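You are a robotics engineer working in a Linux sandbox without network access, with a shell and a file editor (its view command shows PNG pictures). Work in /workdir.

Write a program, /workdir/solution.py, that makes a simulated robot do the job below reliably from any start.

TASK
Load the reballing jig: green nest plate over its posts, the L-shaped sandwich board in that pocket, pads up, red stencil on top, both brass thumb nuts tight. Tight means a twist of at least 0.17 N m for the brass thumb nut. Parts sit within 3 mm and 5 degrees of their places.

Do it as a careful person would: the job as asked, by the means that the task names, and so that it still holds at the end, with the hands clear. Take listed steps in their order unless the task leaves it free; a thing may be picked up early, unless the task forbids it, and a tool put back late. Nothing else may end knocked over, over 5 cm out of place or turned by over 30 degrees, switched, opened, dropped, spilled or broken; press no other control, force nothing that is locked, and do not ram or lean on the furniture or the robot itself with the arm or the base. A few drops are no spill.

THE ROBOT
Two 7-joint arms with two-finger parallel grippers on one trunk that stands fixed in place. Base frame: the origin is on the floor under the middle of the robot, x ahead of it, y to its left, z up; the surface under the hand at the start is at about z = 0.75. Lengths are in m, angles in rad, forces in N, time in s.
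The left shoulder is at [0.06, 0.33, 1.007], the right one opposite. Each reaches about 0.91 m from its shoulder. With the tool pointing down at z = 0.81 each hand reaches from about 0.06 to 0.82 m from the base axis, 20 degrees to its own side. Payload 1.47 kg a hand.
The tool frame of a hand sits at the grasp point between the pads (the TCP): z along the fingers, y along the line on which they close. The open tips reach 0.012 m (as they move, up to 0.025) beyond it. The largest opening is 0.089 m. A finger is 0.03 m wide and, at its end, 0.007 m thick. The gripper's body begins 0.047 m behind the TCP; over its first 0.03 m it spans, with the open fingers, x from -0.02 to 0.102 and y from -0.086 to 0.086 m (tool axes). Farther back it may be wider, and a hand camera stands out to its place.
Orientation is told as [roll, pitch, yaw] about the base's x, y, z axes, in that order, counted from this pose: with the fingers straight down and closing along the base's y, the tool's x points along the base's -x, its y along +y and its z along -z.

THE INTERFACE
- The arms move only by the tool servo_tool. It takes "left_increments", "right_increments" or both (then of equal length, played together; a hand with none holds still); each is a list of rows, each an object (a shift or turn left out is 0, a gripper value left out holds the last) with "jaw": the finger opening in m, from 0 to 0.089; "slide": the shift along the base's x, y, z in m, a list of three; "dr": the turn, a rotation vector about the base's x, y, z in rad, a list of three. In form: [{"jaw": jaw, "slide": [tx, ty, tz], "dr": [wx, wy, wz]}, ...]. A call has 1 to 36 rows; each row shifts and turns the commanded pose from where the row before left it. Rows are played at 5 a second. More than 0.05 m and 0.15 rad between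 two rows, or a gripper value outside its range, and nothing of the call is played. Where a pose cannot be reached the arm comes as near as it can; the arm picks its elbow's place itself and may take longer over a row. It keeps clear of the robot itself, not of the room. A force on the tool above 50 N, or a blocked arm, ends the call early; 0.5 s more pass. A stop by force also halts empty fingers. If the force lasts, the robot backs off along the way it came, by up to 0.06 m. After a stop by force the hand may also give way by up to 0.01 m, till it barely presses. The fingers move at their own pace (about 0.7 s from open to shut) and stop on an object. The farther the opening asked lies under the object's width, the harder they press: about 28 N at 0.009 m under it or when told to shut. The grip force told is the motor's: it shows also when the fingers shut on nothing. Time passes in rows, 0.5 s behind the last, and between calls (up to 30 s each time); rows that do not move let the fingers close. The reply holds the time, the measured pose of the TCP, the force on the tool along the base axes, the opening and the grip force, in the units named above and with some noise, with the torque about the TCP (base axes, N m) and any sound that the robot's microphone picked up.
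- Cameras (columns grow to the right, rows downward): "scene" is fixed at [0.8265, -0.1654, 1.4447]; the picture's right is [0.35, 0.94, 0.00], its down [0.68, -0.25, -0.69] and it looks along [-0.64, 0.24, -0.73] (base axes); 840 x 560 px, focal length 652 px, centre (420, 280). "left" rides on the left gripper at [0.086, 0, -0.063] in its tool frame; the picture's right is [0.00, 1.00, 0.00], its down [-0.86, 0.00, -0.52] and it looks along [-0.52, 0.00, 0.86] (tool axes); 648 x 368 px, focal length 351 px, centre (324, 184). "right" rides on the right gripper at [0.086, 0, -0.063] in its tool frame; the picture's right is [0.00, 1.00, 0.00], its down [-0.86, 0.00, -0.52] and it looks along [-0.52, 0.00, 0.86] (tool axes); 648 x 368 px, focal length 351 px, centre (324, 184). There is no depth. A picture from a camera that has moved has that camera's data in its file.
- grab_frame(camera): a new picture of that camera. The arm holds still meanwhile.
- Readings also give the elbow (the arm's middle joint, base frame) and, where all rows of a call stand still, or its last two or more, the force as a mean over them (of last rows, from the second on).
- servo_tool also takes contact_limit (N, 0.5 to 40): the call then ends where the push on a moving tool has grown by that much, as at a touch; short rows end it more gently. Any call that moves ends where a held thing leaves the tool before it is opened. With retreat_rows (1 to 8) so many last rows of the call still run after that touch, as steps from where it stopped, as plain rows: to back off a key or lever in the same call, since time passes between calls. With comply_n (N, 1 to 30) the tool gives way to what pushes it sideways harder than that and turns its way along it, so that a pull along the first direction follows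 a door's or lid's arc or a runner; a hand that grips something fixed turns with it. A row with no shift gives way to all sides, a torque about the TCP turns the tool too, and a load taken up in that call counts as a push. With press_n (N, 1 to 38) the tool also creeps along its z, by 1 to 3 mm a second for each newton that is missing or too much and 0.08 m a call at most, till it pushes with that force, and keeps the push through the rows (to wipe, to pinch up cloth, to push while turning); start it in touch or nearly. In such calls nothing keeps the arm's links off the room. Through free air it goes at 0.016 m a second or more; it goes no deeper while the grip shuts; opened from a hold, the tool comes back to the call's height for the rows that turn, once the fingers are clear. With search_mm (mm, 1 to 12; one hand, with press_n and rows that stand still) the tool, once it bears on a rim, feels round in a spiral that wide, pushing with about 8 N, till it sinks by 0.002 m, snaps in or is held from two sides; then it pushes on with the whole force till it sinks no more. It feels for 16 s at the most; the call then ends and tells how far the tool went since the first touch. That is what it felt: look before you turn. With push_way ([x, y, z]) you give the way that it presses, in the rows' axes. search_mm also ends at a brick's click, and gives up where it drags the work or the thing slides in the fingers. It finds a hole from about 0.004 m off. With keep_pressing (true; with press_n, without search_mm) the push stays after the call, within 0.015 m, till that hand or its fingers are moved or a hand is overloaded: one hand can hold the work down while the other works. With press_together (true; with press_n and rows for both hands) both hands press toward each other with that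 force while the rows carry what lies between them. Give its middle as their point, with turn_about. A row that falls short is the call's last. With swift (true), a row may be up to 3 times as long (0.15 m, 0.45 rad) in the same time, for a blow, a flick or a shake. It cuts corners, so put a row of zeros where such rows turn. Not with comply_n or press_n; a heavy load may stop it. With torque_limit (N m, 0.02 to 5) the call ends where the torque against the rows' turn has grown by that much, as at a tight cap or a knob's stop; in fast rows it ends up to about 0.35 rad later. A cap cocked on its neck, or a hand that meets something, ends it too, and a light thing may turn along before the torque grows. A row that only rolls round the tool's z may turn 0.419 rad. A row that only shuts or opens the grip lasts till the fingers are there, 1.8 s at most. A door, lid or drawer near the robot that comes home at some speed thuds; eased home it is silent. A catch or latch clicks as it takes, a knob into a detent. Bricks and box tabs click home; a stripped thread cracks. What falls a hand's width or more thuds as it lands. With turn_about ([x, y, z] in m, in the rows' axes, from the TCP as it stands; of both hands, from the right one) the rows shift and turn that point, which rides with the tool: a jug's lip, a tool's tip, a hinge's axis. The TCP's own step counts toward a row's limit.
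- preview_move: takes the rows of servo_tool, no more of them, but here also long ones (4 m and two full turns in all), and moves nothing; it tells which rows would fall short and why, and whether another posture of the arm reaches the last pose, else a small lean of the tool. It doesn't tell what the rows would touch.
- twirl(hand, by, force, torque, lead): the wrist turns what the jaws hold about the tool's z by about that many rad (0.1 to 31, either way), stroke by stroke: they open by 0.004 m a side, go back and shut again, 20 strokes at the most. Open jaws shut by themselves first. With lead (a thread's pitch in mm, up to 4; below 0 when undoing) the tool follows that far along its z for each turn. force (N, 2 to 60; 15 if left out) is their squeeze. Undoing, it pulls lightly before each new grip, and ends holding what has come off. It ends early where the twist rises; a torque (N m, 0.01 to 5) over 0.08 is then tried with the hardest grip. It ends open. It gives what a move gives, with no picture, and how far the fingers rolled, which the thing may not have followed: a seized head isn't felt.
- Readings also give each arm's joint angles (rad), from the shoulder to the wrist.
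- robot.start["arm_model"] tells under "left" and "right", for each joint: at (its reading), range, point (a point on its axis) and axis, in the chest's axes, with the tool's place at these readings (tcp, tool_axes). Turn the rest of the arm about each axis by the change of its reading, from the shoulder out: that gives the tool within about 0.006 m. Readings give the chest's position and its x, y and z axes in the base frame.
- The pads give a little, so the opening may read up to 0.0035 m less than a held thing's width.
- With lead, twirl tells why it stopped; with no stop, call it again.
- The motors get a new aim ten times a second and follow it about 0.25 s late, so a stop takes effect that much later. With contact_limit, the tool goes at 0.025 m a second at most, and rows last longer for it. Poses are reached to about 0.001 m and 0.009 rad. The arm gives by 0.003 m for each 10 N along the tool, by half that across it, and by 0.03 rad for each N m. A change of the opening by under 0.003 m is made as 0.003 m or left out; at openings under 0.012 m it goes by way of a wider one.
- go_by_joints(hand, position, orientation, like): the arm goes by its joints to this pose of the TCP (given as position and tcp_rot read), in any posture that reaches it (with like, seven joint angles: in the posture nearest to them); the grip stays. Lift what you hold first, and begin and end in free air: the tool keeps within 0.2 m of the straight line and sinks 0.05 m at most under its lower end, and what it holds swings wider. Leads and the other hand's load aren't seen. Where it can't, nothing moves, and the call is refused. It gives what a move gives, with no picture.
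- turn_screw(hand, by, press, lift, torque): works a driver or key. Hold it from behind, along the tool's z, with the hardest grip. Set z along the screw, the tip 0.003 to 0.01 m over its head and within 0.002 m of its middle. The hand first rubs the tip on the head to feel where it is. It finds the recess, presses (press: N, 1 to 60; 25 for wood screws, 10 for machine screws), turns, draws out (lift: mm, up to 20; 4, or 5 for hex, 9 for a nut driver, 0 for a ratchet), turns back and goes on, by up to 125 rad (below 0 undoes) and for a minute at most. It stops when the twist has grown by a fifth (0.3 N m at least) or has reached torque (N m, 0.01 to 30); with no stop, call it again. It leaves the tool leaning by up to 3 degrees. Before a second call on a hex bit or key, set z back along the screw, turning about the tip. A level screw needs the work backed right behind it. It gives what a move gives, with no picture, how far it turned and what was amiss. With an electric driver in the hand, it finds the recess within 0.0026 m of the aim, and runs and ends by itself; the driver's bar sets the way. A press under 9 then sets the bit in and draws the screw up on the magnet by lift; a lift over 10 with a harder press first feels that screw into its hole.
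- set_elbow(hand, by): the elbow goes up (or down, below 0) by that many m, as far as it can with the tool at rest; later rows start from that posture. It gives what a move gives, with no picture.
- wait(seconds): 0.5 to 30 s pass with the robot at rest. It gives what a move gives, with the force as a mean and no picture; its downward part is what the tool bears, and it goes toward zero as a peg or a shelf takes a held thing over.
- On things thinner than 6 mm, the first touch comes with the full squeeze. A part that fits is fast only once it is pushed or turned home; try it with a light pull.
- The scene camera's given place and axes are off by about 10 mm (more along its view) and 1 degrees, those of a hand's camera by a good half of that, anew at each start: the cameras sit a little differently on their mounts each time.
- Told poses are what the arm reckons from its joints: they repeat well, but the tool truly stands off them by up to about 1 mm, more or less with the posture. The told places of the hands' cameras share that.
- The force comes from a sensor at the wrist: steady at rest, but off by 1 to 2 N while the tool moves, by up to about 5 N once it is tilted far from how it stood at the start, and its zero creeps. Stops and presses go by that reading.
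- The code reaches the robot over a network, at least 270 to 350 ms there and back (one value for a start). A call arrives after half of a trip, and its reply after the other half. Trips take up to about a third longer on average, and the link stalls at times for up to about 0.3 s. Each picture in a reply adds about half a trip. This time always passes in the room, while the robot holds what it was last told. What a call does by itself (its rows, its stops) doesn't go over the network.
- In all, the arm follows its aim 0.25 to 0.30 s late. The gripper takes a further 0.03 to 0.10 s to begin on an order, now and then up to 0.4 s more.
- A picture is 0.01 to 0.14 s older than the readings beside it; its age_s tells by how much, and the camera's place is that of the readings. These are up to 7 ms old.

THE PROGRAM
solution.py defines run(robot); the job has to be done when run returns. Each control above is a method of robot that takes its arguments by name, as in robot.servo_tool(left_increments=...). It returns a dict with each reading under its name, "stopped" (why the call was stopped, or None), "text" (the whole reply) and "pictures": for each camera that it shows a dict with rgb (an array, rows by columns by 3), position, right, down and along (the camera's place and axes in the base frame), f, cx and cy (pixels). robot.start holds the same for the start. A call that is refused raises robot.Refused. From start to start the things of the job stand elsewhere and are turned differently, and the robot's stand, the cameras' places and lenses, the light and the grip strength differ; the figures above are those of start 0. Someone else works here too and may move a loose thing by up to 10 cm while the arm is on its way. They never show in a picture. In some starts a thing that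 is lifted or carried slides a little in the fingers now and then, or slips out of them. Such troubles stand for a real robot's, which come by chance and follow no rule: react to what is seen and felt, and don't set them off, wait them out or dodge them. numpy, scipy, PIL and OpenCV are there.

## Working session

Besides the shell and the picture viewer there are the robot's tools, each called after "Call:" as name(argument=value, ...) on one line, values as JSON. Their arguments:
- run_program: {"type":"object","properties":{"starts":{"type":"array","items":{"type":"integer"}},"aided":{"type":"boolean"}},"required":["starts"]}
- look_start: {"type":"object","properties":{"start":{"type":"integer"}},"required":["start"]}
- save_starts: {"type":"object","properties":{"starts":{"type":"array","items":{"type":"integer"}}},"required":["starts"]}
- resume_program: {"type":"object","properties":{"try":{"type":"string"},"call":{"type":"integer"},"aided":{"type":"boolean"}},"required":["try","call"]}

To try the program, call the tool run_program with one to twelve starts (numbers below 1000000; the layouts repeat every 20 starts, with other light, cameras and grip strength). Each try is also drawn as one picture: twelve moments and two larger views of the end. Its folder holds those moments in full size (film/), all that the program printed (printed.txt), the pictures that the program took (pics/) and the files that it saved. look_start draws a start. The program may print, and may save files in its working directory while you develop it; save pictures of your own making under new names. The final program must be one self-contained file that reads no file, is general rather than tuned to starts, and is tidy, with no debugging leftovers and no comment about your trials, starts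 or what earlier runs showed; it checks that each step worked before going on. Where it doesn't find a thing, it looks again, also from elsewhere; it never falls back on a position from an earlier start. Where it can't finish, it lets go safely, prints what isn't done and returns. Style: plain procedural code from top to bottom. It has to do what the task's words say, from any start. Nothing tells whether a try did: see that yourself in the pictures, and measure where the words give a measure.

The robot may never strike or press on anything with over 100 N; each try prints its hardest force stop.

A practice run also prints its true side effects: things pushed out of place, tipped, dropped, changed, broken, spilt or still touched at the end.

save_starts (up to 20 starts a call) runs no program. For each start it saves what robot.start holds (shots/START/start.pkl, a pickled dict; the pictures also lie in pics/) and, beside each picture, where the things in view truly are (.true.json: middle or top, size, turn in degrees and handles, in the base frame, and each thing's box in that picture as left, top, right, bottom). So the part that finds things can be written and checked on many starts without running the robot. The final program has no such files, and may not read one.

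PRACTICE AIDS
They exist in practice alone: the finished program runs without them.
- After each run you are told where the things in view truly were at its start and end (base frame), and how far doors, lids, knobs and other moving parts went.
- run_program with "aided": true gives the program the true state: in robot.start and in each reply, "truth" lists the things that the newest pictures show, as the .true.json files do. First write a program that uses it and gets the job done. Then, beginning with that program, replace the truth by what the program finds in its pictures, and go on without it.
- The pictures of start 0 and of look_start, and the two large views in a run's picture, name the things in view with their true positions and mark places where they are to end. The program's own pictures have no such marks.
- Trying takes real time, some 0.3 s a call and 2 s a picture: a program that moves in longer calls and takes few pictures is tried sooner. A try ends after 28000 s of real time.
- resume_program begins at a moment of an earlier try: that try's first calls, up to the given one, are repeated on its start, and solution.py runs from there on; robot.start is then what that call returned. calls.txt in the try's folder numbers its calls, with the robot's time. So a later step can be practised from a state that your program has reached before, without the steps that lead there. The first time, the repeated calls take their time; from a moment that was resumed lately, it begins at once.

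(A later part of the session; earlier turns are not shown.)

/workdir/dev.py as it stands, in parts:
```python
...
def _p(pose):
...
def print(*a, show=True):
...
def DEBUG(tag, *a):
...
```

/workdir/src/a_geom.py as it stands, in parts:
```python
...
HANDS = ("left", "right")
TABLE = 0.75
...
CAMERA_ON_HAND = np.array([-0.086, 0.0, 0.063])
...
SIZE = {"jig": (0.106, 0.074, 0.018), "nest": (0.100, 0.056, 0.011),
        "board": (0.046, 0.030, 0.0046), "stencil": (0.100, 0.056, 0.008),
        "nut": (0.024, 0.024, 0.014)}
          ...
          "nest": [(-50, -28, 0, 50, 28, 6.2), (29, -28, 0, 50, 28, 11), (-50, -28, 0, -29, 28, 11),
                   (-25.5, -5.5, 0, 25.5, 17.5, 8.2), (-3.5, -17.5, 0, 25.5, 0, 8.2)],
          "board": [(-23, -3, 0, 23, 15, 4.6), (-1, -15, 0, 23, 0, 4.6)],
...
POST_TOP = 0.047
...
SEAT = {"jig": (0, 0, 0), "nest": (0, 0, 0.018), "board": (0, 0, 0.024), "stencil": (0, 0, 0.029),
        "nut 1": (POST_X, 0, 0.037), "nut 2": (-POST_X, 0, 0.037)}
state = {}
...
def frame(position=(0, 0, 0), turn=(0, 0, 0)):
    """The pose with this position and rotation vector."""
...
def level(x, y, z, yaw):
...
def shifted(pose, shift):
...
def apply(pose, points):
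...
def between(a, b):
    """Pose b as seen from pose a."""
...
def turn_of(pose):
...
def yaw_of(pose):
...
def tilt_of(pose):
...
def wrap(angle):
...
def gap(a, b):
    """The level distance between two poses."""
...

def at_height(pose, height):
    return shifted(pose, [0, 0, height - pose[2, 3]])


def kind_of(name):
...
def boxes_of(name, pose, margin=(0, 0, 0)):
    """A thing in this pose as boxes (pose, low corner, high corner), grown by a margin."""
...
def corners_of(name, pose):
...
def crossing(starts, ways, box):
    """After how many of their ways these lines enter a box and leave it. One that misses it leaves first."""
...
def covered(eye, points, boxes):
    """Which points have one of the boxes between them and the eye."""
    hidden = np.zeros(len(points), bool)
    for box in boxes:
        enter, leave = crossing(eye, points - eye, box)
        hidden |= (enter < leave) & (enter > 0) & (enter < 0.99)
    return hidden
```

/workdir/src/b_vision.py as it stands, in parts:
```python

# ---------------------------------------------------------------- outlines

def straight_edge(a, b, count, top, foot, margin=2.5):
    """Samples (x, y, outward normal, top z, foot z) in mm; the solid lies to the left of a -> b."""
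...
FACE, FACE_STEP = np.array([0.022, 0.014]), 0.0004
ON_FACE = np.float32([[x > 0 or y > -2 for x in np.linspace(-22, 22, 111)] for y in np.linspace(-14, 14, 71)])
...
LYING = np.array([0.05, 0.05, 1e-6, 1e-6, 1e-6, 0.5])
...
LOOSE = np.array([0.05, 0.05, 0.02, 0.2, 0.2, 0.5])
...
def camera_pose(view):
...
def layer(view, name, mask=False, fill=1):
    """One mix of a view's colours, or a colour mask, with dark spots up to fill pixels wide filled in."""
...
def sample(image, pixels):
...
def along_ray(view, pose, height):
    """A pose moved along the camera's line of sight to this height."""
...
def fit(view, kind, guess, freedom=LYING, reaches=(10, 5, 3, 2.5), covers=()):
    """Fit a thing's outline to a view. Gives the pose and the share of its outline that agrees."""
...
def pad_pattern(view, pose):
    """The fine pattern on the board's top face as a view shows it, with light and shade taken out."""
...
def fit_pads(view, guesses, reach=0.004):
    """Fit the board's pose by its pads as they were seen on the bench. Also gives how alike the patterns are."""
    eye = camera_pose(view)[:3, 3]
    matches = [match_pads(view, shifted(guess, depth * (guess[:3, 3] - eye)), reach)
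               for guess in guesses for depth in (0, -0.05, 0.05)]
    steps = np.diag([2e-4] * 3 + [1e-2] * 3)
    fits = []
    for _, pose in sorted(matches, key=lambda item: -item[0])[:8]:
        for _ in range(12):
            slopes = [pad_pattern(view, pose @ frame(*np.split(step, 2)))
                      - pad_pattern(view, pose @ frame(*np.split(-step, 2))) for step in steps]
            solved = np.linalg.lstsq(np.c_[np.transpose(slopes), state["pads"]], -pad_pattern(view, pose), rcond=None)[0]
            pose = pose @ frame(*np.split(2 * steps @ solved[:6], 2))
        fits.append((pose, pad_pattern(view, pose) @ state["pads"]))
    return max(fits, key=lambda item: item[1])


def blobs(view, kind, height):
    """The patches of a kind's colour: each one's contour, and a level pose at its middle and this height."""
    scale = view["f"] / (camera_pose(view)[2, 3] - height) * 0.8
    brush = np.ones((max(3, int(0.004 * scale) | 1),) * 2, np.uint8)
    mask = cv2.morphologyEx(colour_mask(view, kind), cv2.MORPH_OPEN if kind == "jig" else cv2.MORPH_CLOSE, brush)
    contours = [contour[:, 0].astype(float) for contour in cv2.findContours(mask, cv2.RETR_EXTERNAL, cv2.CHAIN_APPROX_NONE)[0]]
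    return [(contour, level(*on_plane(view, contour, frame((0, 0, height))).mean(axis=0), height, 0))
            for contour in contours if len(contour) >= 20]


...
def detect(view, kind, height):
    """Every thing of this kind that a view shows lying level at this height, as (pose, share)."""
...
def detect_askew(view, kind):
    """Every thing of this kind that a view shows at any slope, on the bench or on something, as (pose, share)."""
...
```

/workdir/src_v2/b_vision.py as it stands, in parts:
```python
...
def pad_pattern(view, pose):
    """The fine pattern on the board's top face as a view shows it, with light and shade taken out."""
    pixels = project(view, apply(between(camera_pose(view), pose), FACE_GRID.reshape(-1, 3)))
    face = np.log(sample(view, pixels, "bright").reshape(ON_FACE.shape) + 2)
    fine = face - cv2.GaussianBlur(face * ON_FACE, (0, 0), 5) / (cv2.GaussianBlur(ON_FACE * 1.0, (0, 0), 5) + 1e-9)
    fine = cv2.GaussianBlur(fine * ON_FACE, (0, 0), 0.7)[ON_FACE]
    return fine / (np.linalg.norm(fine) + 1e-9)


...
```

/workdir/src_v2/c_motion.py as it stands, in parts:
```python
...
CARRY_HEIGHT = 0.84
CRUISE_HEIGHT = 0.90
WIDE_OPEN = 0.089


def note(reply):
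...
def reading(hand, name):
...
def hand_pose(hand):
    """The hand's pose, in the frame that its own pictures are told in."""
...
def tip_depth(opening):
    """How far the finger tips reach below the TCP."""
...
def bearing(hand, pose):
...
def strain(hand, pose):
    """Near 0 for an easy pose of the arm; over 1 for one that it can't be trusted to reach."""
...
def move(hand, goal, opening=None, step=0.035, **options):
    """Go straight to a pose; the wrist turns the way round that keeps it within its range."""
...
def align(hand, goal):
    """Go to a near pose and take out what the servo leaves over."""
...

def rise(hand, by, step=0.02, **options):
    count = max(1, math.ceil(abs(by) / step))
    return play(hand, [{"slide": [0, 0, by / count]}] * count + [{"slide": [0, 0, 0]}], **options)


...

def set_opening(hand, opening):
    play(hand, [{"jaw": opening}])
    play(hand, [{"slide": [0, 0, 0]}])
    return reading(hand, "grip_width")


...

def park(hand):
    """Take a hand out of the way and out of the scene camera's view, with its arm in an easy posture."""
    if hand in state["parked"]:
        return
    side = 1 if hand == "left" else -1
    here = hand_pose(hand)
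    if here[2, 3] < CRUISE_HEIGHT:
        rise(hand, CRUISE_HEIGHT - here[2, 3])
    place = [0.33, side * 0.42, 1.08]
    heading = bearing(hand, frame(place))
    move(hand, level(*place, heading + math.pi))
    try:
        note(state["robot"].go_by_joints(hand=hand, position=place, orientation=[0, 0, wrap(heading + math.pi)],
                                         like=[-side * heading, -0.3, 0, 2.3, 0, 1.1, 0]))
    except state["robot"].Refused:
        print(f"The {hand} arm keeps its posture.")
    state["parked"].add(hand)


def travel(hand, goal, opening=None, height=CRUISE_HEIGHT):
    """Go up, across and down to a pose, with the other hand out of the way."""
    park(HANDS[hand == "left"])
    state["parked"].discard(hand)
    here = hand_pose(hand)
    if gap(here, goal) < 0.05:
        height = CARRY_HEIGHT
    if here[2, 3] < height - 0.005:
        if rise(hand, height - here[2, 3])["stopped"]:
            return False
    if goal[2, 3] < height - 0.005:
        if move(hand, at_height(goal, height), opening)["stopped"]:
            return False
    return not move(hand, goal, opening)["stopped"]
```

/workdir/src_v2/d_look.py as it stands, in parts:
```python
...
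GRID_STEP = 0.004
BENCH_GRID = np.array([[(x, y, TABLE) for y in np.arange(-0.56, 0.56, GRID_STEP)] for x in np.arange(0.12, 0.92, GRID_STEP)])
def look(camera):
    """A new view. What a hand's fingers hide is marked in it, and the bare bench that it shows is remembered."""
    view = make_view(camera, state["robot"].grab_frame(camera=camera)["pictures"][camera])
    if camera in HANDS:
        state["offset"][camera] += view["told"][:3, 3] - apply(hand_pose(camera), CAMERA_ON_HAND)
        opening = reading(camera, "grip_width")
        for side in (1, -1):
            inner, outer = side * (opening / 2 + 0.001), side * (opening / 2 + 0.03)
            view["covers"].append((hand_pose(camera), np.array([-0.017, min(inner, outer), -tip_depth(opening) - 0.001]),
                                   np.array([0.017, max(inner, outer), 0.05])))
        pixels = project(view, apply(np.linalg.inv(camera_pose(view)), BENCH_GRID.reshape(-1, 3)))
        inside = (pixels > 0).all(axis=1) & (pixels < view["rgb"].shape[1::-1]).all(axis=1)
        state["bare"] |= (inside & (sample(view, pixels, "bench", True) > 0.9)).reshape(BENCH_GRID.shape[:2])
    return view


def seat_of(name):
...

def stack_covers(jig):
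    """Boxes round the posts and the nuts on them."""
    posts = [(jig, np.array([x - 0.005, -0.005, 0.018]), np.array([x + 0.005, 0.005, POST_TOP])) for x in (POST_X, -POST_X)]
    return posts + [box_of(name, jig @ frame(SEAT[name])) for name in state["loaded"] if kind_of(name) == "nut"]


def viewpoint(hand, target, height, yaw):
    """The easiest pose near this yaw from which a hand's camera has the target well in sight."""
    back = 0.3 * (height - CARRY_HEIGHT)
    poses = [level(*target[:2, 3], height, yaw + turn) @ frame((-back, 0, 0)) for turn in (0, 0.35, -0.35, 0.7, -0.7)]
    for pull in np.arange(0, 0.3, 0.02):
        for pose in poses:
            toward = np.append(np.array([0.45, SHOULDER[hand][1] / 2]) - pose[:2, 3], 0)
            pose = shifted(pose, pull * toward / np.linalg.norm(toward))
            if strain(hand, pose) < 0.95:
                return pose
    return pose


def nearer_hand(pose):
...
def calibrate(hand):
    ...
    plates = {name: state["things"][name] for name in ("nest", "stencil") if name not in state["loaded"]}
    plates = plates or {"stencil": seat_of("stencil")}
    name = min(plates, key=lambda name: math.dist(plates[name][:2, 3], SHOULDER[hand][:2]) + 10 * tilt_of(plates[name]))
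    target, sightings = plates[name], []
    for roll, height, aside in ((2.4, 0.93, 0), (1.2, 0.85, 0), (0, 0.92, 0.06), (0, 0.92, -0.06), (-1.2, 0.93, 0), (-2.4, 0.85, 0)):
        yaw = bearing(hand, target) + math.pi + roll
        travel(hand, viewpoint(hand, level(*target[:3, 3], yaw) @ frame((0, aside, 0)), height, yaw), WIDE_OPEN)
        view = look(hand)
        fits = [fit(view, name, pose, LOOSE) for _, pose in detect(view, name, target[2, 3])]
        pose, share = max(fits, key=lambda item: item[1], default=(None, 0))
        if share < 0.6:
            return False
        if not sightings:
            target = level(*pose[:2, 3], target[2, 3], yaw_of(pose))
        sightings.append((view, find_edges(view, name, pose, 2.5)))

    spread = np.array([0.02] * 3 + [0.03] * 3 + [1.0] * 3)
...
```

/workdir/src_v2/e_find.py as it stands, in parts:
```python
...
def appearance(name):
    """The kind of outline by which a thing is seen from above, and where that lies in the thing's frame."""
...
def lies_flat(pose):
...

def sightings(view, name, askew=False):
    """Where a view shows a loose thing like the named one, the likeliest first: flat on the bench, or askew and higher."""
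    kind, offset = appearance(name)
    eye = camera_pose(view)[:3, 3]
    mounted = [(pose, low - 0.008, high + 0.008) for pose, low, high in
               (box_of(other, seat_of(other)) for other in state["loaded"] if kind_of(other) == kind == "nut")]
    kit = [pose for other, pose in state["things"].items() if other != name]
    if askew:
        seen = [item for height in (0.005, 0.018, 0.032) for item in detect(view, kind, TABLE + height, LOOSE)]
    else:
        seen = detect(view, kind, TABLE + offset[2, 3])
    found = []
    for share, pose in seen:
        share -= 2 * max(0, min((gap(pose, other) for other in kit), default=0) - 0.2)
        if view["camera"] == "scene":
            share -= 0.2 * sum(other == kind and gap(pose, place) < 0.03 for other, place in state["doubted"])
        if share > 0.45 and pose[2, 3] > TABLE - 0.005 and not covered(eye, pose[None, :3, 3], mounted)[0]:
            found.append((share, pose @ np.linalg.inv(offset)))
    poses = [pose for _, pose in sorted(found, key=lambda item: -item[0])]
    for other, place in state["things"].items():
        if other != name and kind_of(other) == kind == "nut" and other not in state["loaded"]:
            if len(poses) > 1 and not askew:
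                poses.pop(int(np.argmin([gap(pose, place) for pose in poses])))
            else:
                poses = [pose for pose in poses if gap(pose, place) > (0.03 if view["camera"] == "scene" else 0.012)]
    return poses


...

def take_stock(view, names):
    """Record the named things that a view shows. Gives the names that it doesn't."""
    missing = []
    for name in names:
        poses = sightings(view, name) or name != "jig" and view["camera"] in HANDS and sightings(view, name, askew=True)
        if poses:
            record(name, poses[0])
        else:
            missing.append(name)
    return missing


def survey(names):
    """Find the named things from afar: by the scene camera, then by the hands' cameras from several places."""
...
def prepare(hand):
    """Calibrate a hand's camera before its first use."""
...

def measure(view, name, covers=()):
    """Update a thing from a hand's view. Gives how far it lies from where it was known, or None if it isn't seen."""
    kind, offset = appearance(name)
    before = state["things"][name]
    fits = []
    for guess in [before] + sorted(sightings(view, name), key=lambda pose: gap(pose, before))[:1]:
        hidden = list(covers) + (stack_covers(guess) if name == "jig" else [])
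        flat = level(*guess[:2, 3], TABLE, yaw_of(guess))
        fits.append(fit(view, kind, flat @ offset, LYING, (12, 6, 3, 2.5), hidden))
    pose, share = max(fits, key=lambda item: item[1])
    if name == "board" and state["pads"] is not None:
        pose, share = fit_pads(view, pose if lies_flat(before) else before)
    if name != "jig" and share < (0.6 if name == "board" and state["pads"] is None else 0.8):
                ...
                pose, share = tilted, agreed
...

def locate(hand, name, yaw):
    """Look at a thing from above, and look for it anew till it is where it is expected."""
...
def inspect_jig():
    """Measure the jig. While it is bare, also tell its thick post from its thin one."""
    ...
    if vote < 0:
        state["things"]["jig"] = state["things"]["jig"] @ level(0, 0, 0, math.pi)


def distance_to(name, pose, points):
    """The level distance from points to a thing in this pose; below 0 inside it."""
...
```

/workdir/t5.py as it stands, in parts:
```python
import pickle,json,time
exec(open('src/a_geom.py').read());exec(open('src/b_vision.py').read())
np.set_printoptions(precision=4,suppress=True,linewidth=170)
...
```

```bash
cd /workdir; python - <<'E'
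s=open('src/a_geom.py').read()
s=s.replace('''                   (-25.5, -5.5, 0, 25.5, 17.5, 8.2), (-3.5, -17.5, 0, 25.5, 0, 8.2)],''','''                   (-25.5, 15.5, 0, 25.5, 17.5, 8.2), (23.5, -17.5, 0, 25.5, 17.5, 8.2),
                   (-3.5, -17.5, 0, 25.5, -15.5, 8.2), (-3.5, -17.5, 0, -1.5, -3.5, 8.2),
                   (-25.5, -5.5, 0, -1.5, -3.5, 8.2), (-25.5, -5.5, 0, -23.5, 17.5, 8.2)],''')
s=s.replace('''

# ---------------------------------------------------------------- outlines''','''

# ---------------------------------------------------------------- outlines''')
s=s.replace('''    return hidden
''','''    return hidden


def room_under(points, up, boxes, floor=TABLE):
    """How far points can sink against the way up before one meets a box or the floor; below 0 if they must rise."""
    room = (points[:, 2].min() - floor) / up[2]
    for box in boxes:
        enter, leave = crossing(points, up, box)
        room = min(room, -leave[enter < leave].max(initial=-1))
    return room
''')
open('src/a_geom.py','w').write(s)

s=open('src/b_vision.py').read()
s=s.replace('''Also gives how alike the patterns are."""''','''Gives the pose and a share, as fit does."""''')
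s=s.replace("fits.append((pose, pad_pattern(view, pose) @ state[\"pads\"]))","fits.append((pose, max(0, pad_pattern(view, pose) @ state[\"pads\"]) ** 2.5))")
s=s.replace('''def blobs(''','''def refit(view, kind, guess, covers=()):
    """Fit a thing that may lie at any height and slope near a guess."""
    if kind == "board" and state["pads"] is not None:
        return fit_pads(view, [guess])
    return fit(view, kind, guess, LOOSE, (6, 3, 2.5), covers)


def blobs(''')
open('src/b_vision.py','w').write(s)

s=open('src/c_motion.py').read()
a=s.index("def rise("); b=s.index("def set_opening(")
s=s[:a]+'''def rise(hand, by, step=0.02, up=UP, **options):
    count = max(1, math.ceil(abs(by) / step))
    return play(hand, [{"slide": (up * by / count).tolist()}] * count + [{"slide": [0, 0, 0]}], **options)


def lower(hand, height, force, step=0.002, up=UP):
    """Go down to a height, or till something is touched. Gives the height reached."""
    rise(hand, (height - hand_pose(hand)[2, 3]) / up[2], step, up, contact_limit=force)
    return hand_pose(hand)[2, 3]


'''+s[b:]
a=s.index("def at_height("); b=s.index("def park(")
s=s[:a]+s[b:]
s=s.replace("WIDE_OPEN = 0.089\n","WIDE_OPEN = 0.089\nUP = np.array([0.0, 0.0, 1.0])\n")
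a=s.index("def travel(")
s=s[:a]+'''def safe_height():
    """The height at which a hand, with what it holds, passes over the kit."""
    held = state["holding"]["name"] if state["holding"] else None
    top = max(corners_of(name, pose)[:, 2].max() for name, pose in state["things"].items() if name != held)
    return max(CARRY_HEIGHT, top + 0.035)


def travel(hand, goal, opening=None):
    """Go up, across and gently down to a pose, with the other hand out of the way. Tells whether it got there."""
    park(HANDS[hand == "left"])
    state["parked"].discard(hand)
    here = hand_pose(hand)
    height = safe_height() if state["holding"] or gap(here, goal) < 0.05 else CRUISE_HEIGHT
    if here[2, 3] < height - 0.005 and rise(hand, height - here[2, 3])["stopped"]:
        return False
    if move(hand, at_height(goal, max(height, goal[2, 3])), opening)["stopped"]:
        return False
    return goal[2, 3] > height - 0.001 or not move(hand, goal, step=0.005, contact_limit=10)["stopped"]
'''
open('src/c_motion.py','w').write(s)

s=open('src/d_look.py').read()
s=s.replace('(sample(view, pixels, "bench", True) > 0.9)','(sample(layer(view, "bench", True), pixels) > 0.9)')
s=s.replace('sample(view, pixels, "bright")','sample(layer(view, "bright"), pixels)')
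s=s.replace("for _, pose in detect(view, name, target[2, 3])","for pose, _ in detect(view, name, target[2, 3])")
a=s.index("def stack_covers("); b=s.index("def viewpoint(")
s=s[:a]+'''def stack_covers(jig):
    """Boxes round the posts and the nuts on them."""
    nuts = [name for name in state["loaded"] if kind_of(name) == "nut"]
    return boxes_of("jig", jig)[1:] + [box for name in nuts for box in boxes_of(name, jig @ frame(SEAT[name]))]


'''+s[b:]
open('src/d_look.py','w').write(s)

s=open('src/e_find.py').read()
a=s.index("def sightings("); b=s.index("def take_stock(")
s=s[:a]+'''def boxes_round(name, margin=0):
    """The boxes of all things but the named one, widened by a margin."""
    return [box for other, pose in state["things"].items() if other != name
            for box in boxes_of(other, pose, (margin, margin, 0))]


def sightings(view, name, askew=False):
    """Where a view shows a loose thing like the named one, the likeliest first: flat on the bench, or askew."""
    kind, offset = appearance(name)
    eye = camera_pose(view)[:3, 3]
    nuts = [other for other in state["things"] if other != name and kind_of(other) == kind == "nut"]
    mounted = [box for other in nuts if other in state["loaded"] for box in boxes_of(other, seat_of(other), 0.008)]
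    kit = [pose for other, pose in state["things"].items() if other != name]
    found = []
    for pose, share in detect_askew(view, kind) if askew else detect(view, kind, TABLE + offset[2, 3]):
        share -= 2 * max(0, min((gap(pose, other) for other in kit), default=0) - 0.2)
        if view["camera"] == "scene":
            share -= 0.2 * sum(other == kind and gap(pose, place) < 0.03 for other, place in state["doubted"])
        if share > (0.6 if askew else 0.45) and pose[2, 3] > TABLE - 0.005 and not covered(eye, pose[None, :3, 3], mounted)[0]:
            found.append((share, pose @ np.linalg.inv(offset)))
    poses = [pose for _, pose in sorted(found, key=lambda item: -item[0])]
    for place in (state["things"][other] for other in nuts if other not in state["loaded"]):
        if len(poses) > 1 and not askew:
            poses.pop(int(np.argmin([gap(pose, place) for pose in poses])))
        else:
            poses = [pose for pose in poses if gap(pose, place) > (0.03 if view["camera"] == "scene" else 0.012)]
    return poses


def record(name, pose):
    """Keep a new pose. The jig's outline doesn't tell its ends apart, so they stay as they were; its load goes with it."""
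    before = state["things"].get(name)
    if name == "jig" and before is not None and abs(wrap(yaw_of(pose) - yaw_of(before))) > math.pi / 2:
        pose = pose @ level(0, 0, 0, math.pi)
    if kind_of(name) == "nut" and tilt_of(pose) < 1:
        pose = pose @ level(0, 0, 0, -yaw_of(pose))
    state["things"][name] = pose
    if name == "jig":
        state["things"].update({other: seat_of(other) for other in state["loaded"]})


'''+s[b:]
a=s.index("def measure("); b=s.index("def locate(")
s=s[:a]+'''def correct_scene_camera(first_seen):
    """Shift the scene camera, and what only it has seen, by the error that the hands' cameras have found in it."""
    measured = [name for name in ("jig", "nest", "stencil") if state["things"][name] is not first_seen[name]]
    shift = min((state["things"][name][:3, 3] - first_seen[name][:3, 3] for name in measured), key=np.linalg.norm)
    if np.linalg.norm(shift) < 0.06:
        axes = np.array([state["robot"].start["pictures"]["scene"][axis] for axis in ("right", "down", "along")])
        state["camera error"]["scene"] = frame(axes @ shift)
        state["things"].update({name: shifted(pose, shift) for name, pose in first_seen.items() if state["things"][name] is pose})


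def settled(view, name, pose):
    """Take out the error in a pose's distance from the camera: the thing rests on the bench or, a board, on its support."""
    if lies_flat(pose):
        return level(*along_ray(view, pose, TABLE)[:3, 3], yaw_of(pose))
    if name == "board":
        rows, columns = np.nonzero(ON_FACE[::3, ::3])
        underside = np.c_[np.c_[columns, rows] * 3 * FACE_STEP - FACE, np.zeros(len(rows))]
        room = room_under(apply(pose, underside), UP, boxes_round(name))
        if abs(room) < 0.0015:
            return along_ray(view, pose, pose[2, 3] - room)
    return pose


def measure(view, name, covers=()):
    """Update a thing from a hand's view. Gives how far it lies from where it was known, or None if it isn't seen."""
    kind, offset = appearance(name)
    before = state["things"][name]
    fits = []
    for guess in [before] + sorted(sightings(view, name), key=lambda pose: gap(pose, before))[:1]:
        hidden = list(covers) + (stack_covers(guess) if name == "jig" else [])
        flat = level(*guess[:2, 3], TABLE, yaw_of(guess))
        fits.append(fit(view, kind, flat @ offset, LYING, (12, 6, 3, 2.5), hidden))
    pose, share = max(fits, key=lambda item: item[1])
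    if name == "board" and state["pads"] is not None:
        pose, share = fit_pads(view, [pose, before])
    if name != "jig" and share < (0.6 if name == "board" else 0.8):
        for guess in [before] + sightings(view, name, askew=True)[:3]:
            tilted, agreed = refit(view, kind, guess)
            if agreed > share + 0.1 and tilted[2, 3] > TABLE - 0.003:
                pose, share = tilted, agreed
    DEBUG("measure", kind, view, pose, share, between(before @ offset, pose), hidden)
    if share < 0.6:
        return None
    record(name, settled(view, name, pose @ np.linalg.inv(offset)))
    corner = np.array(SIZE[kind]) / 2 * (kind != "nut")
    return max(gap(pose, before), math.dist(apply(state["things"][name], corner), apply(before, corner)))


'''+s[b:]
s=s.replace('''        state["things"]["jig"] = state["things"]["jig"] @ level(0, 0, 0, math.pi)
''','''        state["things"]["jig"] = state["things"]["jig"] @ level(0, 0, 0, math.pi)
''')
a=s.index("def distance_to(")
s=s[:a].rstrip()+"\n"
open('src/e_find.py','w').write(s)
E
cat > src/f_handle.py <<'E'


# ---------------------------------------------------------------- choosing a grip

# Where each kind of thing can be gripped: x and y in its frame, the turn of the closing line, and its width there.
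# The first is the grip for seating it.
GRIP_PLACES = {
    "jig": [(0, 0, 0, 0.074)],
    "nest": [(x, 0, 0, 0.055) for x in (0, 0.02, -0.02, 0.04, -0.04)],
    "stencil": [(x, 0, 0, 0.0556) for x in (0, 0.02, -0.02, 0.04, -0.04)],
    "board": [(x, 0, 0, 0.030) for x in (0.009, 0.015, 0.021, 0.027, 0.003, -0.003)]
    + [(x, 0.006, 0, 0.018) for x in (-0.019, -0.024, -0.029)]
    + [(0, y, math.pi / 2, 0.046) for y in (0.006, 0, 0.012, -0.006, 0.018)],
    "nut": [(0, 0, k * math.pi / 12, 0.024) for k in range(12)]}
# How far over a thing's underside the finger tips stay.
TIP_HEIGHT = {"jig": 0.004, "nest": 0.001, "stencil": 0.001, "board": 0.0008, "nut": 0.004}
# How much wider than a thing the fingers open, and how far they then keep from others: at ease, and in a tight spot.
PLAYS = ((0.012, 0.004), (0.006, 0.001))
# Turns of the hand about its closing line.
LEANS = (0, 0.12, -0.12, 0.24, -0.24, 0.36, -0.36)
MOST_TILT = 0.5
SQUEEZE = 0.010


def way_up(pose):
    """The steepest way along the pads of a hand in this pose."""
    up = UP - pose[:3, 1] * pose[2, 1]
    return up / (np.linalg.norm(up) + 1e-9)


def finger_points(width, opening):
    """Points on the underside of the space that the fingers sweep as they shut, and under the camera."""
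    rows = [(y, 0) for y in np.linspace(width / 2, opening / 2 + 0.007, 6)] + [(opening / 2 + 0.012, 0.018)]
    return np.array([(x, side * y, z - tip_depth(width)) for x in np.linspace(-0.015, 0.015, 11)
                     for y, z in rows for side in (1, -1)] + [(-0.102, y, 0.04) for y in (-0.025, 0.025)])


def bite(name, pose, width):
    """On how many of their points, 2 mm apart, the pads of a hand in this pose bear on a thing; the lesser of the two."""
    counts = []
    for side in (1, -1):
        pad = [(x, side * (width / 2 - 0.002), z - tip_depth(width))
               for x in np.linspace(-0.013, 0.013, 14) for z in (0.0033, 0.005, 0.007)]
        points = apply(between(state["things"][name], pose), pad)
        inside = [((points > low) & (points < high)).all(axis=1) for _, low, high in boxes_of(name, pose)]
        counts.append(np.any(inside, axis=0).sum())
    return min(counts)


def grip_pose(name, grip):
    """The hand's pose for a grip, as deep as the things round about allow; None if that is too shallow or too steep."""
    kind = kind_of(name)
    x, y, turn, width = grip["place"]
    middle = SIZE[kind][2] / 2
    pose = state["things"][name] @ level(x, y, middle, turn + grip["side"])
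    if abs(pose[2, 1]) > math.sin(MOST_TILT):
        return None
    up = way_up(pose)
    pose[:3, 0], pose[:3, 2] = np.cross(pose[:3, 1], up), up
    pose = pose @ frame((0, 0, TIP_HEIGHT[kind] - middle), (0, grip["lean"], 0)) @ frame((0, 0, tip_depth(width)))
    points = apply(pose, finger_points(width, width + grip["play"])) - 0.0004 * up
    room = room_under(points, up, boxes_round(name, grip["margin"]), TABLE + TIP_HEIGHT[kind] - 0.0004)
    pose = shifted(pose, max(0, -room) * up)
    return pose if bite(name, pose, width) >= 3 else None


def hand_for(hand, name, place, held):
    """The hand's pose that puts a held thing at a place. A nut is turned as it suits the wrist."""
    if kind_of(name) == "nut":
        place = place @ level(0, 0, 0, bearing(hand, place) + math.pi - yaw_of(place @ np.linalg.inv(held)))
    return place @ np.linalg.inv(held)


def laying_pose(hand, name, place, held):
    """The hand's pose that lays a held thing on the bench, as level as the hand can tilt for that."""
    pose = hand_for(hand, name, place, held)
    heading = level(*pose[:3, 3], yaw_of(pose))
    tilt = turn_of(between(heading, pose))
    pose = heading @ frame(turn=tilt * min(1, MOST_TILT / (np.linalg.norm(tilt) + 1e-9)))
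    pose = shifted(pose, place[:3, 3] - (pose @ held)[:3, 3])
    return shifted(pose, [0, 0, TABLE - corners_of(name, pose @ held)[:, 2].min()])


def choose_grip(name, goal, seating):
    """The hand and grip that best suit both ends of the way, with the camera over the low, known part of the bench."""
    kind, thing = kind_of(name), state["things"][name]
    if seating and not lies_flat(thing):
        return None, None
    places = GRIP_PLACES[kind][:1] if seating and kind != "nut" else GRIP_PLACES[kind]
    middle = np.mean([pose[:2, 3] for pose in state["things"].values()], axis=0) - [0.05, 0]
    options = []
    for place, side, lean, (play, margin) in product(places, (0, math.pi), LEANS[:1] if seating else LEANS, PLAYS):
        grip = {"place": place, "side": side, "lean": lean, "play": play, "margin": margin}
        start = grip_pose(name, grip)
        if start is None:
            continue
        held = between(start, thing)
        outreach = math.dist(apply(start, CAMERA_ON_HAND)[:2], middle) - math.dist(start[:2, 3], middle)
        failures = sum(gap(start, pose) < 0.01 and abs(wrap(yaw_of(start) - yaw_of(pose))) < 0.3 for pose in state["failed grips"])
        cost = (12 * outreach + 3 * failures + 3 * (play < PLAYS[0][0]) + 12 / bite(name, start, place[3])
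                + 40 * math.hypot(*place[:2]) + (30 if kind == "board" else 10) * tilt_of(held))
        for hand in HANDS:
            end = hand_for(hand, name, goal, held) if seating else laying_pose(hand, name, goal, held)
            strains = [strain(hand, at_height(pose, CARRY_HEIGHT)) for pose in (start, end)]
            if max(strains) <= 1:
                options.append((cost + sum(value ** 3 for value in strains) + 20 * tilt_of(end @ held), hand, grip))
    return min(options, key=lambda option: option[0], default=(0, None, None))[1:]


# ---------------------------------------------------------------- picking up and setting down

def holds():
    """Whether the fingers are still shut on what they took."""
    hand, width = state["holding"]["hand"], state["holding"]["width"]
    return abs(reading(hand, "grip_width") - width + 0.001) < 0.004 and reading(hand, "grasp_force") > 8


def reach_down(hand, name, goal, width, opening):
    """Lower the open fingers round a thing. On the bench they feel for its top, which tells how long they truly are."""
    up, tips = way_up(goal), TIP_HEIGHT[kind_of(name)]
    sag = tip_depth(width) - tip_depth(opening)
    lowest = apply(goal, finger_points(width, opening))[:, 2].min()
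    height = goal[2, 3] + state["tip error"][hand]
    if lies_flat(state["things"][name]) and lowest < TABLE + tips + 0.0002:
        short = lower(hand, height - tips - sag - 0.005, 3.0, 0.0015) - (height - tips - sag)
        DEBUG("touch", short, reading(hand, "contact_force"))
        if abs(short) < 0.002:
            state["tip error"][hand] += short
            short = 0
        rise(hand, sag + max(tips - short, 0.0005))
        return
    lower(hand, height, 3.0, 0.0015, up)
    if state["reply"]["stopped"]:
        rise(hand, sag + 0.0003, up=up)
        return
    for _ in range(3):
        if abs(height - hand_pose(hand)[2, 3]) > 0.0003:
            rise(hand, height - hand_pose(hand)[2, 3], up=up)


def grasp(hand, name, grip):
    """Shut the fingers on a loose thing. Tells whether they hold it."""
    width = grip["place"][3]
    opening = width + grip["play"]
    clear = 0.022 if name != "jig" and lies_flat(state["things"][name]) else 0.05
    goal = grip_pose(name, grip)
    if not travel(hand, shifted(goal, clear * way_up(goal)), opening):
        state["failed grips"].append(goal)
        return False
    view = look(hand)
    moved = measure(view, name)
    goal = grip_pose(name, grip)
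    if moved is None or moved > 0.01 or goal is None:
        return False
    if name == "board" and state["pads"] is None:
        state["pads"] = pad_pattern(view, state["things"][name])
    align(hand, shifted(goal, (clear - 0.008) * way_up(goal)))
    reach_down(hand, name, goal, width, opening)
    x, _, z = between(goal, hand_pose(hand))[:3, 3]
    held = between(goal @ frame((x, 0, z)), state["things"][name])
    DEBUG("reached", grip, x, z - state["tip error"][hand], _p(held))
    if bite(name, goal @ frame((x, 0, z - state["tip error"][hand] - 0.0002)), width) >= 2:
        set_opening(hand, width - SQUEEZE)
        state["holding"] = {"hand": hand, "name": name, "width": width, "held": held}
        if holds():
            return True
        state["holding"] = None
        if reading(hand, "grasp_force") > 8:
            set_opening(hand, min(reading(hand, "grip_width") + 0.005, opening))
    print(f"The fingers didn't get hold of the {name}.")
    state["failed grips"].append(goal)
    rise(hand, clear, 0.005, way_up(goal))
    return False


def lost():
    """Note that what was held has left the fingers: it is looked for under them first."""
    hand, name = state["holding"]["hand"], state["holding"]["name"]
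    print(f"The {name} has slipped out of the fingers.")
    state["holding"] = None
    record(name, level(*hand_pose(hand)[:2, 3], TABLE, yaw_of(hand_pose(hand))))
    rise(hand, max(0.01, CRUISE_HEIGHT - hand_pose(hand)[2, 3]), 0.01)


def release():
    hand = state["holding"]["hand"]
    set_opening(hand, state["holding"]["width"] + 0.008)
    state["holding"] = None
    rise(hand, max(0.02, CARRY_HEIGHT - 0.01 - hand_pose(hand)[2, 3]))


def take(name, goal, seating):
    """Look at a loose thing, grip it in a way that also suits the goal, and lift it. Tells whether it is held."""
    hand, grip = choose_grip(name, goal, seating)
    if hand is not None:
        locate(hand, name, yaw_of(grip_pose(name, grip)))
        hand, grip = choose_grip(name, goal, seating)
    if hand is None or not grasp(hand, name, grip):
        return False
    if name != "jig":
        lowest = corners_of(name, state["things"][name])[:, 2].min()
        rise(hand, max(0.02, safe_height() - 0.027 - lowest), 0.015)
    if not holds():
        lost()
    return state["holding"] is not None


def distance_to(name, pose, points):
    """The level distance from points to a thing in this pose; below 0 inside it."""
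    local = abs(apply(np.linalg.inv(level(*pose[:3, 3], yaw_of(pose))), points)[..., :2])
    if kind_of(name) == "nut":
        return np.linalg.norm(local, axis=-1) - SIZE["nut"][0] / 2
    outside = local - np.array(SIZE[kind_of(name)][:2]) / 2
    return np.linalg.norm(np.maximum(outside, 0), axis=-1) + np.minimum(outside.max(axis=-1), 0)


def others_on_bench(name):
    """The jig and the things that aren't on it, but for the named one, as (name, pose)."""
    return [(other, pose) for other, pose in state["things"].items()
            if other != name and (other == "jig" or other not in state["loaded"])]


def footprint(name, yaw):
    """Points round the origin that a thing turned like this takes up, with the open fingers beside it."""
    length, width, _ = SIZE[kind_of(name)]
    areas = [(np.eye(4), length / 2 + 0.006, width / 2 + 0.006)]
    areas += [(level(x, y, 0, turn), 0.02, across / 2 + 0.017) for x, y, turn, across in GRIP_PLACES[kind_of(name)]]
    return np.vstack([apply(level(0, 0, 0, yaw) @ pose, list(product(np.linspace(-a, a, 15), np.linspace(-b, b, 15), [0])))
                      for pose, a, b in areas])


def free_places(name, pose, others):
    """Poses on the bare bench, turned like this pose and nearest to it first, that keep clear of the others."""
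    free = state["bare"].copy()
    for other, place in others_on_bench(None):
        free |= (distance_to(other, place, BENCH_GRID) < 0.012) & lies_flat(place)
    free = cv2.morphologyEx(np.uint8(free), cv2.MORPH_CLOSE, np.ones((2, 2), np.uint8))
    for other, place in others:
        free[distance_to(other, place, BENCH_GRID) < 0.003] = 0
    brush = np.zeros((51, 51), np.uint8)
    cells = np.int32(np.round(footprint(name, yaw_of(pose))[:, 1::-1] / GRID_STEP)) + 25
    cv2.fillConvexPoly(brush, cv2.convexHull(cells), 1)
    points = BENCH_GRID[cv2.erode(free, brush, borderValue=0) > 0]
    return (level(*point, yaw_of(pose)) for point in points[np.argsort(np.linalg.norm(points - pose[:3, 3], axis=1))])


def set_down(place=None):
    """Lay what is held on the bench: at this place, or else at a free one nearby."""
    hand, name, held = (state["holding"][key] for key in ("hand", "name", "held"))
    taken = others_on_bench(name)
    for _ in range(5):
        if place is None:
            near = free_places(name, hand_pose(hand) @ held, taken)
            place = next((pose for pose in near if strain(hand, laying_pose(hand, name, pose, held)) < 0.9),
                         state["things"][name])
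        goal = laying_pose(hand, name, place, held)
        if travel(hand, shifted(goal, [0, 0, 0.015])):
            lower(hand, goal[2, 3] - 0.012, 4.0)
        if not holds():
            return lost()
        if hand_pose(hand)[2, 3] < goal[2, 3] + 0.003 + 0.015 * tilt_of(goal):
            break
        taken.append((name, place))
        place = None
    record(name, level(*(hand_pose(hand) @ held)[:2, 3], TABLE, yaw_of(hand_pose(hand) @ held)))
    release()


def hands_in_reach(pose):
    """How many of the hands can work over this place."""
    return sum(strain(hand, level(*pose[:2, 3], CARRY_HEIGHT, bearing(hand, pose) + math.pi)) < 0.97 for hand in HANDS)


def move_aside(name, keep_clear=()):
    """Lay a loose thing flat at a free place that both hands reach."""
    places = free_places(name, state["things"][name], others_on_bench(name) + list(keep_clear))
    place = next((pose for pose in places if hands_in_reach(shifted(pose, [0.02, 0, 0])) == 2), None)
    if place is None:
        raise RuntimeError(f"I see no free place for the {name}")
    if take(name, place, False):
        set_down(place)


def jig_in_reach(jig):
    return hands_in_reach(jig) == 2 and all(hands_in_reach(jig @ frame(seat)) for seat in SEAT.values())


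def bring_jig_near():
    """Slide the jig toward the robot, no farther than needed for the hands to work over it."""
    for _ in range(8):
        jig = state["things"]["jig"]
        if jig_in_reach(jig):
            return
        place = next((pose for pose in free_places("jig", jig, []) if jig_in_reach(shifted(pose, [0.003, 0, 0]))), None)
        if place is None:
            break
        way = [shifted(jig, part * (place[:3, 3] - jig[:3, 3])) for part in (0.5, 1)]
        swept = np.vstack([footprint("jig", yaw_of(jig)) + pose[:3, 3] for pose in way])
        blockers = [other for other, pose in others_on_bench("jig") if distance_to(other, pose, swept).min() < 0]
        DEBUG("jig to", _p(place), blockers)
        if blockers:
            move_aside(blockers[0], [("jig", pose) for pose in way])
        elif take("jig", place, False):
            hand, held = state["holding"]["hand"], state["holding"]["held"]
            move(hand, place @ np.linalg.inv(held), step=0.004, contact_limit=20)
            record("jig", hand_pose(hand) @ held)
            release()
            inspect_jig()
    raise RuntimeError("I can't bring the jig within reach")
E
cat > src/g_load.py <<'E'


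# ---------------------------------------------------------------- loading the jig

TORQUE = 0.23
PITCH = 1.0
NUT_OPENING = 0.036
# A nut slips over its post till its underside is at this height; then the thread takes it.
THREAD_START = 0.0428


def pose_in_hand(view):
    """Measure how the held thing sits in the fingers; None if it can't be made out."""
    hand, name, held = (state["holding"][key] for key in ("hand", "name", "held"))
    kind, guess = kind_of(name), hand_pose(hand) @ held
    pitch = 1e-6 if kind == "nut" else 0.1
    pose, _ = fit(view, kind, guess, np.array([0.005, 1e-6, 0.002, 1e-6, pitch, 1e-6]), (20, 10, 5))
    pose, share = fit(view, kind, pose, np.array([0.005, 0.001, 0.002, 1e-6, pitch, 0.01]), (3, 2.5))
    if name == "board":
        pose, share = fit_pads(view, [guess, pose])
    DEBUG("in hand", name, view, pose, share, between(hand_pose(hand), pose))
    return between(hand_pose(hand), pose) if share > 0.6 else None


def seating_pose():
    """The hand's pose that puts the held thing in its seat."""
    hand, name, held = (state["holding"][key] for key in ("hand", "name", "held"))
    return hand_for(hand, name, seat_of(name), held)


def bring_over(height):
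    """Carry what is held over its seat, with its underside at this height on the jig. Tells whether it is there."""
    hand, name = state["holding"]["hand"], state["holding"]["name"]
    aside = -0.03 if kind_of(name) == "nut" else 0
    travel(hand, at_height(seating_pose() @ frame((aside, 0, 0)), CARRY_HEIGHT))
    for attempt in range(7):
        if not holds():
            return False
        view = look(hand)
        held = pose_in_hand(view)
        if held is None:
            print(f"The {name} doesn't sit well in the fingers.")
            return False
        state["holding"]["held"] = held
        moved = measure(view, "jig", boxes_of(name, hand_pose(hand) @ held, 0.002))
        if attempt == 0 and (moved is None or moved > 0.02):
            print("The jig isn't seen where it was.")
            return False
        goal = shifted(seating_pose(), [0, 0, height - SEAT[name][2]])
        if tilt_of(goal) > 0.25 or strain(hand, goal) > 1.05:
            return False
        if attempt > 0 and gap(goal, hand_pose(hand)) < 0.0006 and np.linalg.norm(turn_of(between(goal, hand_pose(hand)))) < 0.015:
            break
        if attempt == 0 and move(hand, at_height(goal, CARRY_HEIGHT))["stopped"]:
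            return False
        if attempt == 0 and move(hand, goal, step=0.005, contact_limit=6)["stopped"]:
            return False
        align(hand, goal)
    return holds()


def nut_height(hand, name, expected):
    """How high a nut's underside stands on its post, in the jig's frame; the post's top if it isn't seen there."""
    view = look(hand)
    measure(view, "jig", boxes_of(name, seat_of(name) @ frame((0, 0, 0.005)), (0.002, 0.002, 0.009)))
    guess = at_height(seat_of(name), TABLE + expected)
    pose, share = fit(view, "nut", guess, np.array([0.0001, 0.0005, 0.01, 1e-6, 1e-6, 1e-6]), (16, 8, 3, 2.5))
    DEBUG("nut height", name, view, pose, share, between(guess, pose))
    return pose[2, 3] - TABLE if share > 0.5 else POST_TOP


def insert():
    """Lower what is held into its seat, or a nut onto the start of its thread. Tells whether it went in."""
    hand, name = state["holding"]["hand"], state["holding"]["name"]
    nut = kind_of(name) == "nut"
    end, force, step, allowed = (THREAD_START, 4.0, 0.001, 0.0015) if nut else (SEAT[name][2], 10.0, 0.0015, 0.0025)
    for attempt in range(3):
        if not bring_over(0.029 if name == "board" else POST_TOP + 0.003):
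            return False
        home = seating_pose()[2, 3] - SEAT[name][2] + end
        short = lower(hand, home - 0.004, force, step) - home
        DEBUG("lowered", name, short)
        if short > allowed and name != "board" and holds():
            play(hand, [{"slide": [0, 0, 0]}] * 2, press_n=8, search_mm=2 + attempt)
            rise(hand, 0.002)
            short = lower(hand, hand_pose(hand)[2, 3] - 0.005 if nut else home - 0.004, force, step) - home
            DEBUG("searched", short)
        if not holds():
            return False
        if nut:
            short = nut_height(hand, name, end) - end
        if short < allowed:
            return True
        print(f"The {name} stopped {1000 * short:.0f} mm short.")
    return False


def is_seated(hand, name):
    """Look whether the board or a plate lies flat in its seat."""
    travel(hand, viewpoint(hand, seat_of(name), CARRY_HEIGHT, yaw_of(hand_pose(hand))))
    view = look(hand)
    if name == "board":
        measure(view, "jig")
    seat = seat_of(name)
    pose, share = refit(view, name, seat, stack_covers(state["things"]["jig"]))
    off = between(seat, pose)
    DEBUG("seated", name, view, pose, share, off, stack_covers(state["things"]["jig"]))
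    flat = abs(off[2, 3]) < (0.0012 if name == "board" else 0.002) and tilt_of(off) < 0.03
    return share > 0.6 and flat and gap(seat, pose) < 0.005 and abs(yaw_of(off)) < 0.06


def centre_on_post(hand, name):
    """Put the open fingers round a nut on its post, with the wrist in the middle of its range."""
    held = frame((0, 0, -0.006 - tip_depth(SIZE["nut"][0])))
    goal = hand_for(hand, name, seat_of(name), held)
    if gap(goal, hand_pose(hand)) > 0.004:
        travel(hand, shifted(goal, [0, 0, 0.005]), NUT_OPENING)
    move(hand, level(*hand_pose(hand)[:3, 3], yaw_of(goal)), NUT_OPENING)
    measure(look(hand), "jig", boxes_of(name, seat_of(name) @ frame((0, 0, 0.003)), (0.002, 0.002, 0.007)))
    align(hand, hand_for(hand, name, seat_of(name), held))


def screw_down(hand, name):
    """Turn a nut that stands on its post till it is tight on the stencil. Tells whether it is; if not, it is undone."""
    turned = 0
    for _ in range(8):
        centre_on_post(hand, name)
        reply = note(state["robot"].twirl(hand=hand, by=13, force=20, torque=TORQUE, lead=PITCH))
        DEBUG("twirl", reply["fingers rolled"], reply["strokes"], reply["stopped"])
        turned += abs(reply["fingers rolled"])
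        if "nothing" in (reply["stopped"] or ""):
            return False
        if "torque asked for" in (reply["stopped"] or ""):
            centre_on_post(hand, name)
            rise(hand, 0.015)
            if nut_height(hand, name, SEAT[name][2]) < SEAT[name][2] + 0.0018:
                return True
            break
    while turned > -math.pi:
        centre_on_post(hand, name)
        note(state["robot"].twirl(hand=hand, by=-13, force=30, lead=-PITCH))
        turned -= 13
        if reading(hand, "grasp_force") > 8:
            set_opening(hand, NUT_OPENING)
            break
    return False


def at_seat(name):
    """Whether a thing was last seen in its seat, or a nut on its post."""
    off = between(seat_of(name), state["things"][name])
    if kind_of(name) == "nut":
        return math.hypot(*off[:2, 3]) < 0.004 and off[2, 3] < 0.009 and tilt_of(off) < 0.2
    return np.linalg.norm(off[:3, 3]) < 0.004 and np.linalg.norm(turn_of(off)) < 0.05


def place(name):
    """Take a thing that lies flat on the bench to its seat and let go of it. Gives the hand that did so, or None."""
    if not take(name, seat_of(name), True):
        return None
    hand = state["holding"]["hand"]
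    if not insert():
        set_down() if holds() else lost()
        return None
    record(name, seat_of(name))
    if kind_of(name) == "nut":
        set_opening(hand, NUT_OPENING)
        state["holding"] = None
    else:
        release()
    return hand


def mount(name):
    """Put a part in its place on the jig, with new tries where it slips, jams or is moved."""
    doubts = 0
    for attempt in range(24):
        hand = None
        if at_seat(name) and doubts < 2:
            hand = nearer_hand(seat_of(name))
        elif choose_grip(name, seat_of(name), True)[0] is None:
            move_aside(name)
        else:
            doubts = 0
            hand = place(name)
        if hand is not None:
            if screw_down(hand, name) if kind_of(name) == "nut" else is_seated(hand, name):
                state["loaded"].append(name)
                record(name, seat_of(name))
                print(f"The {name} is in its place.")
                return
            print(f"The {name} doesn't sit right.")
            doubts += 1
        hand = nearer_hand(state["things"][name])
        locate(hand, name, bearing(hand, state["things"][name]) + math.pi + (0.3, -0.9, 0.9, -0.3)[attempt % 4])
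        if lies_flat(state["things"][name]):
            inspect_jig()
            bring_jig_near()
    raise RuntimeError(f"I can't get the {name} into its place")


def pair_nuts():
    """Give each post the nut that lies nearer to it."""
    things = state["things"]
    kept, swapped = (gap(things[a], seat_of("nut 1")) ** 2 + gap(things[b], seat_of("nut 2")) ** 2
                     for a, b in (("nut 1", "nut 2"), ("nut 2", "nut 1")))
    if swapped < kept:
        things["nut 1"], things["nut 2"] = things["nut 2"], things["nut 1"]


def run(robot):
    state.update({"robot": robot, "reply": robot.start, "things": {}, "loaded": ["jig"], "holding": None, "pads": None,
                  "doubted": [], "failed grips": [], "parked": set(), "calibrated": set(),
                  "bare": np.zeros(BENCH_GRID.shape[:2], bool),
                  "tip error": {hand: 0.001 for hand in HANDS},
                  "offset": {hand: np.zeros(3) for hand in HANDS},
                  "camera error": {camera: np.eye(4) for camera in HANDS + ("scene",)}})
    try:
        survey(["nest", "stencil", "jig", "board", "nut 1", "nut 2"])
        first_seen = dict(state["things"])
        for hand in HANDS:
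            prepare(hand)
        inspect_jig()
        correct_scene_camera(first_seen)
        bring_jig_near()
        for name in ("nest", "board", "stencil"):
            mount(name)
        pair_nuts()
        for name in ("nut 1", "nut 2"):
            mount(name)
    except (RuntimeError, robot.Refused) as trouble:
        print("Stopped:", trouble)
        if state["holding"]:
            set_down()
    for hand in HANDS:
        park(hand)
    undone = [name for name in SEAT if name not in state["loaded"]]
    print("Not done: " + ", ".join(undone) if undone else "The jig is loaded and both nuts are tight.")
E
./build.sh; grep -h "twirl" runs/014_start21/debug.txt | cut -c1-250 | head -4
```

```text
1468 solution.py
[496] twirl [463.4  58.7 816.4] [  1.09   0.66 120.84] 13.003 6 None []
[550] twirl [462.9  58.3 816.5] [  0.53  -1.02 120.6 ] 13.003 6 None []
[601] twirl [463.   59.4 815.9] [-0.09  0.16 57.41] 11.833 6 the twist at the wrist rose to the torque asked for []
[739] twirl [465.  -21.  816.2] [   0.8     0.43 -167.59] 13.003 6 None []
```

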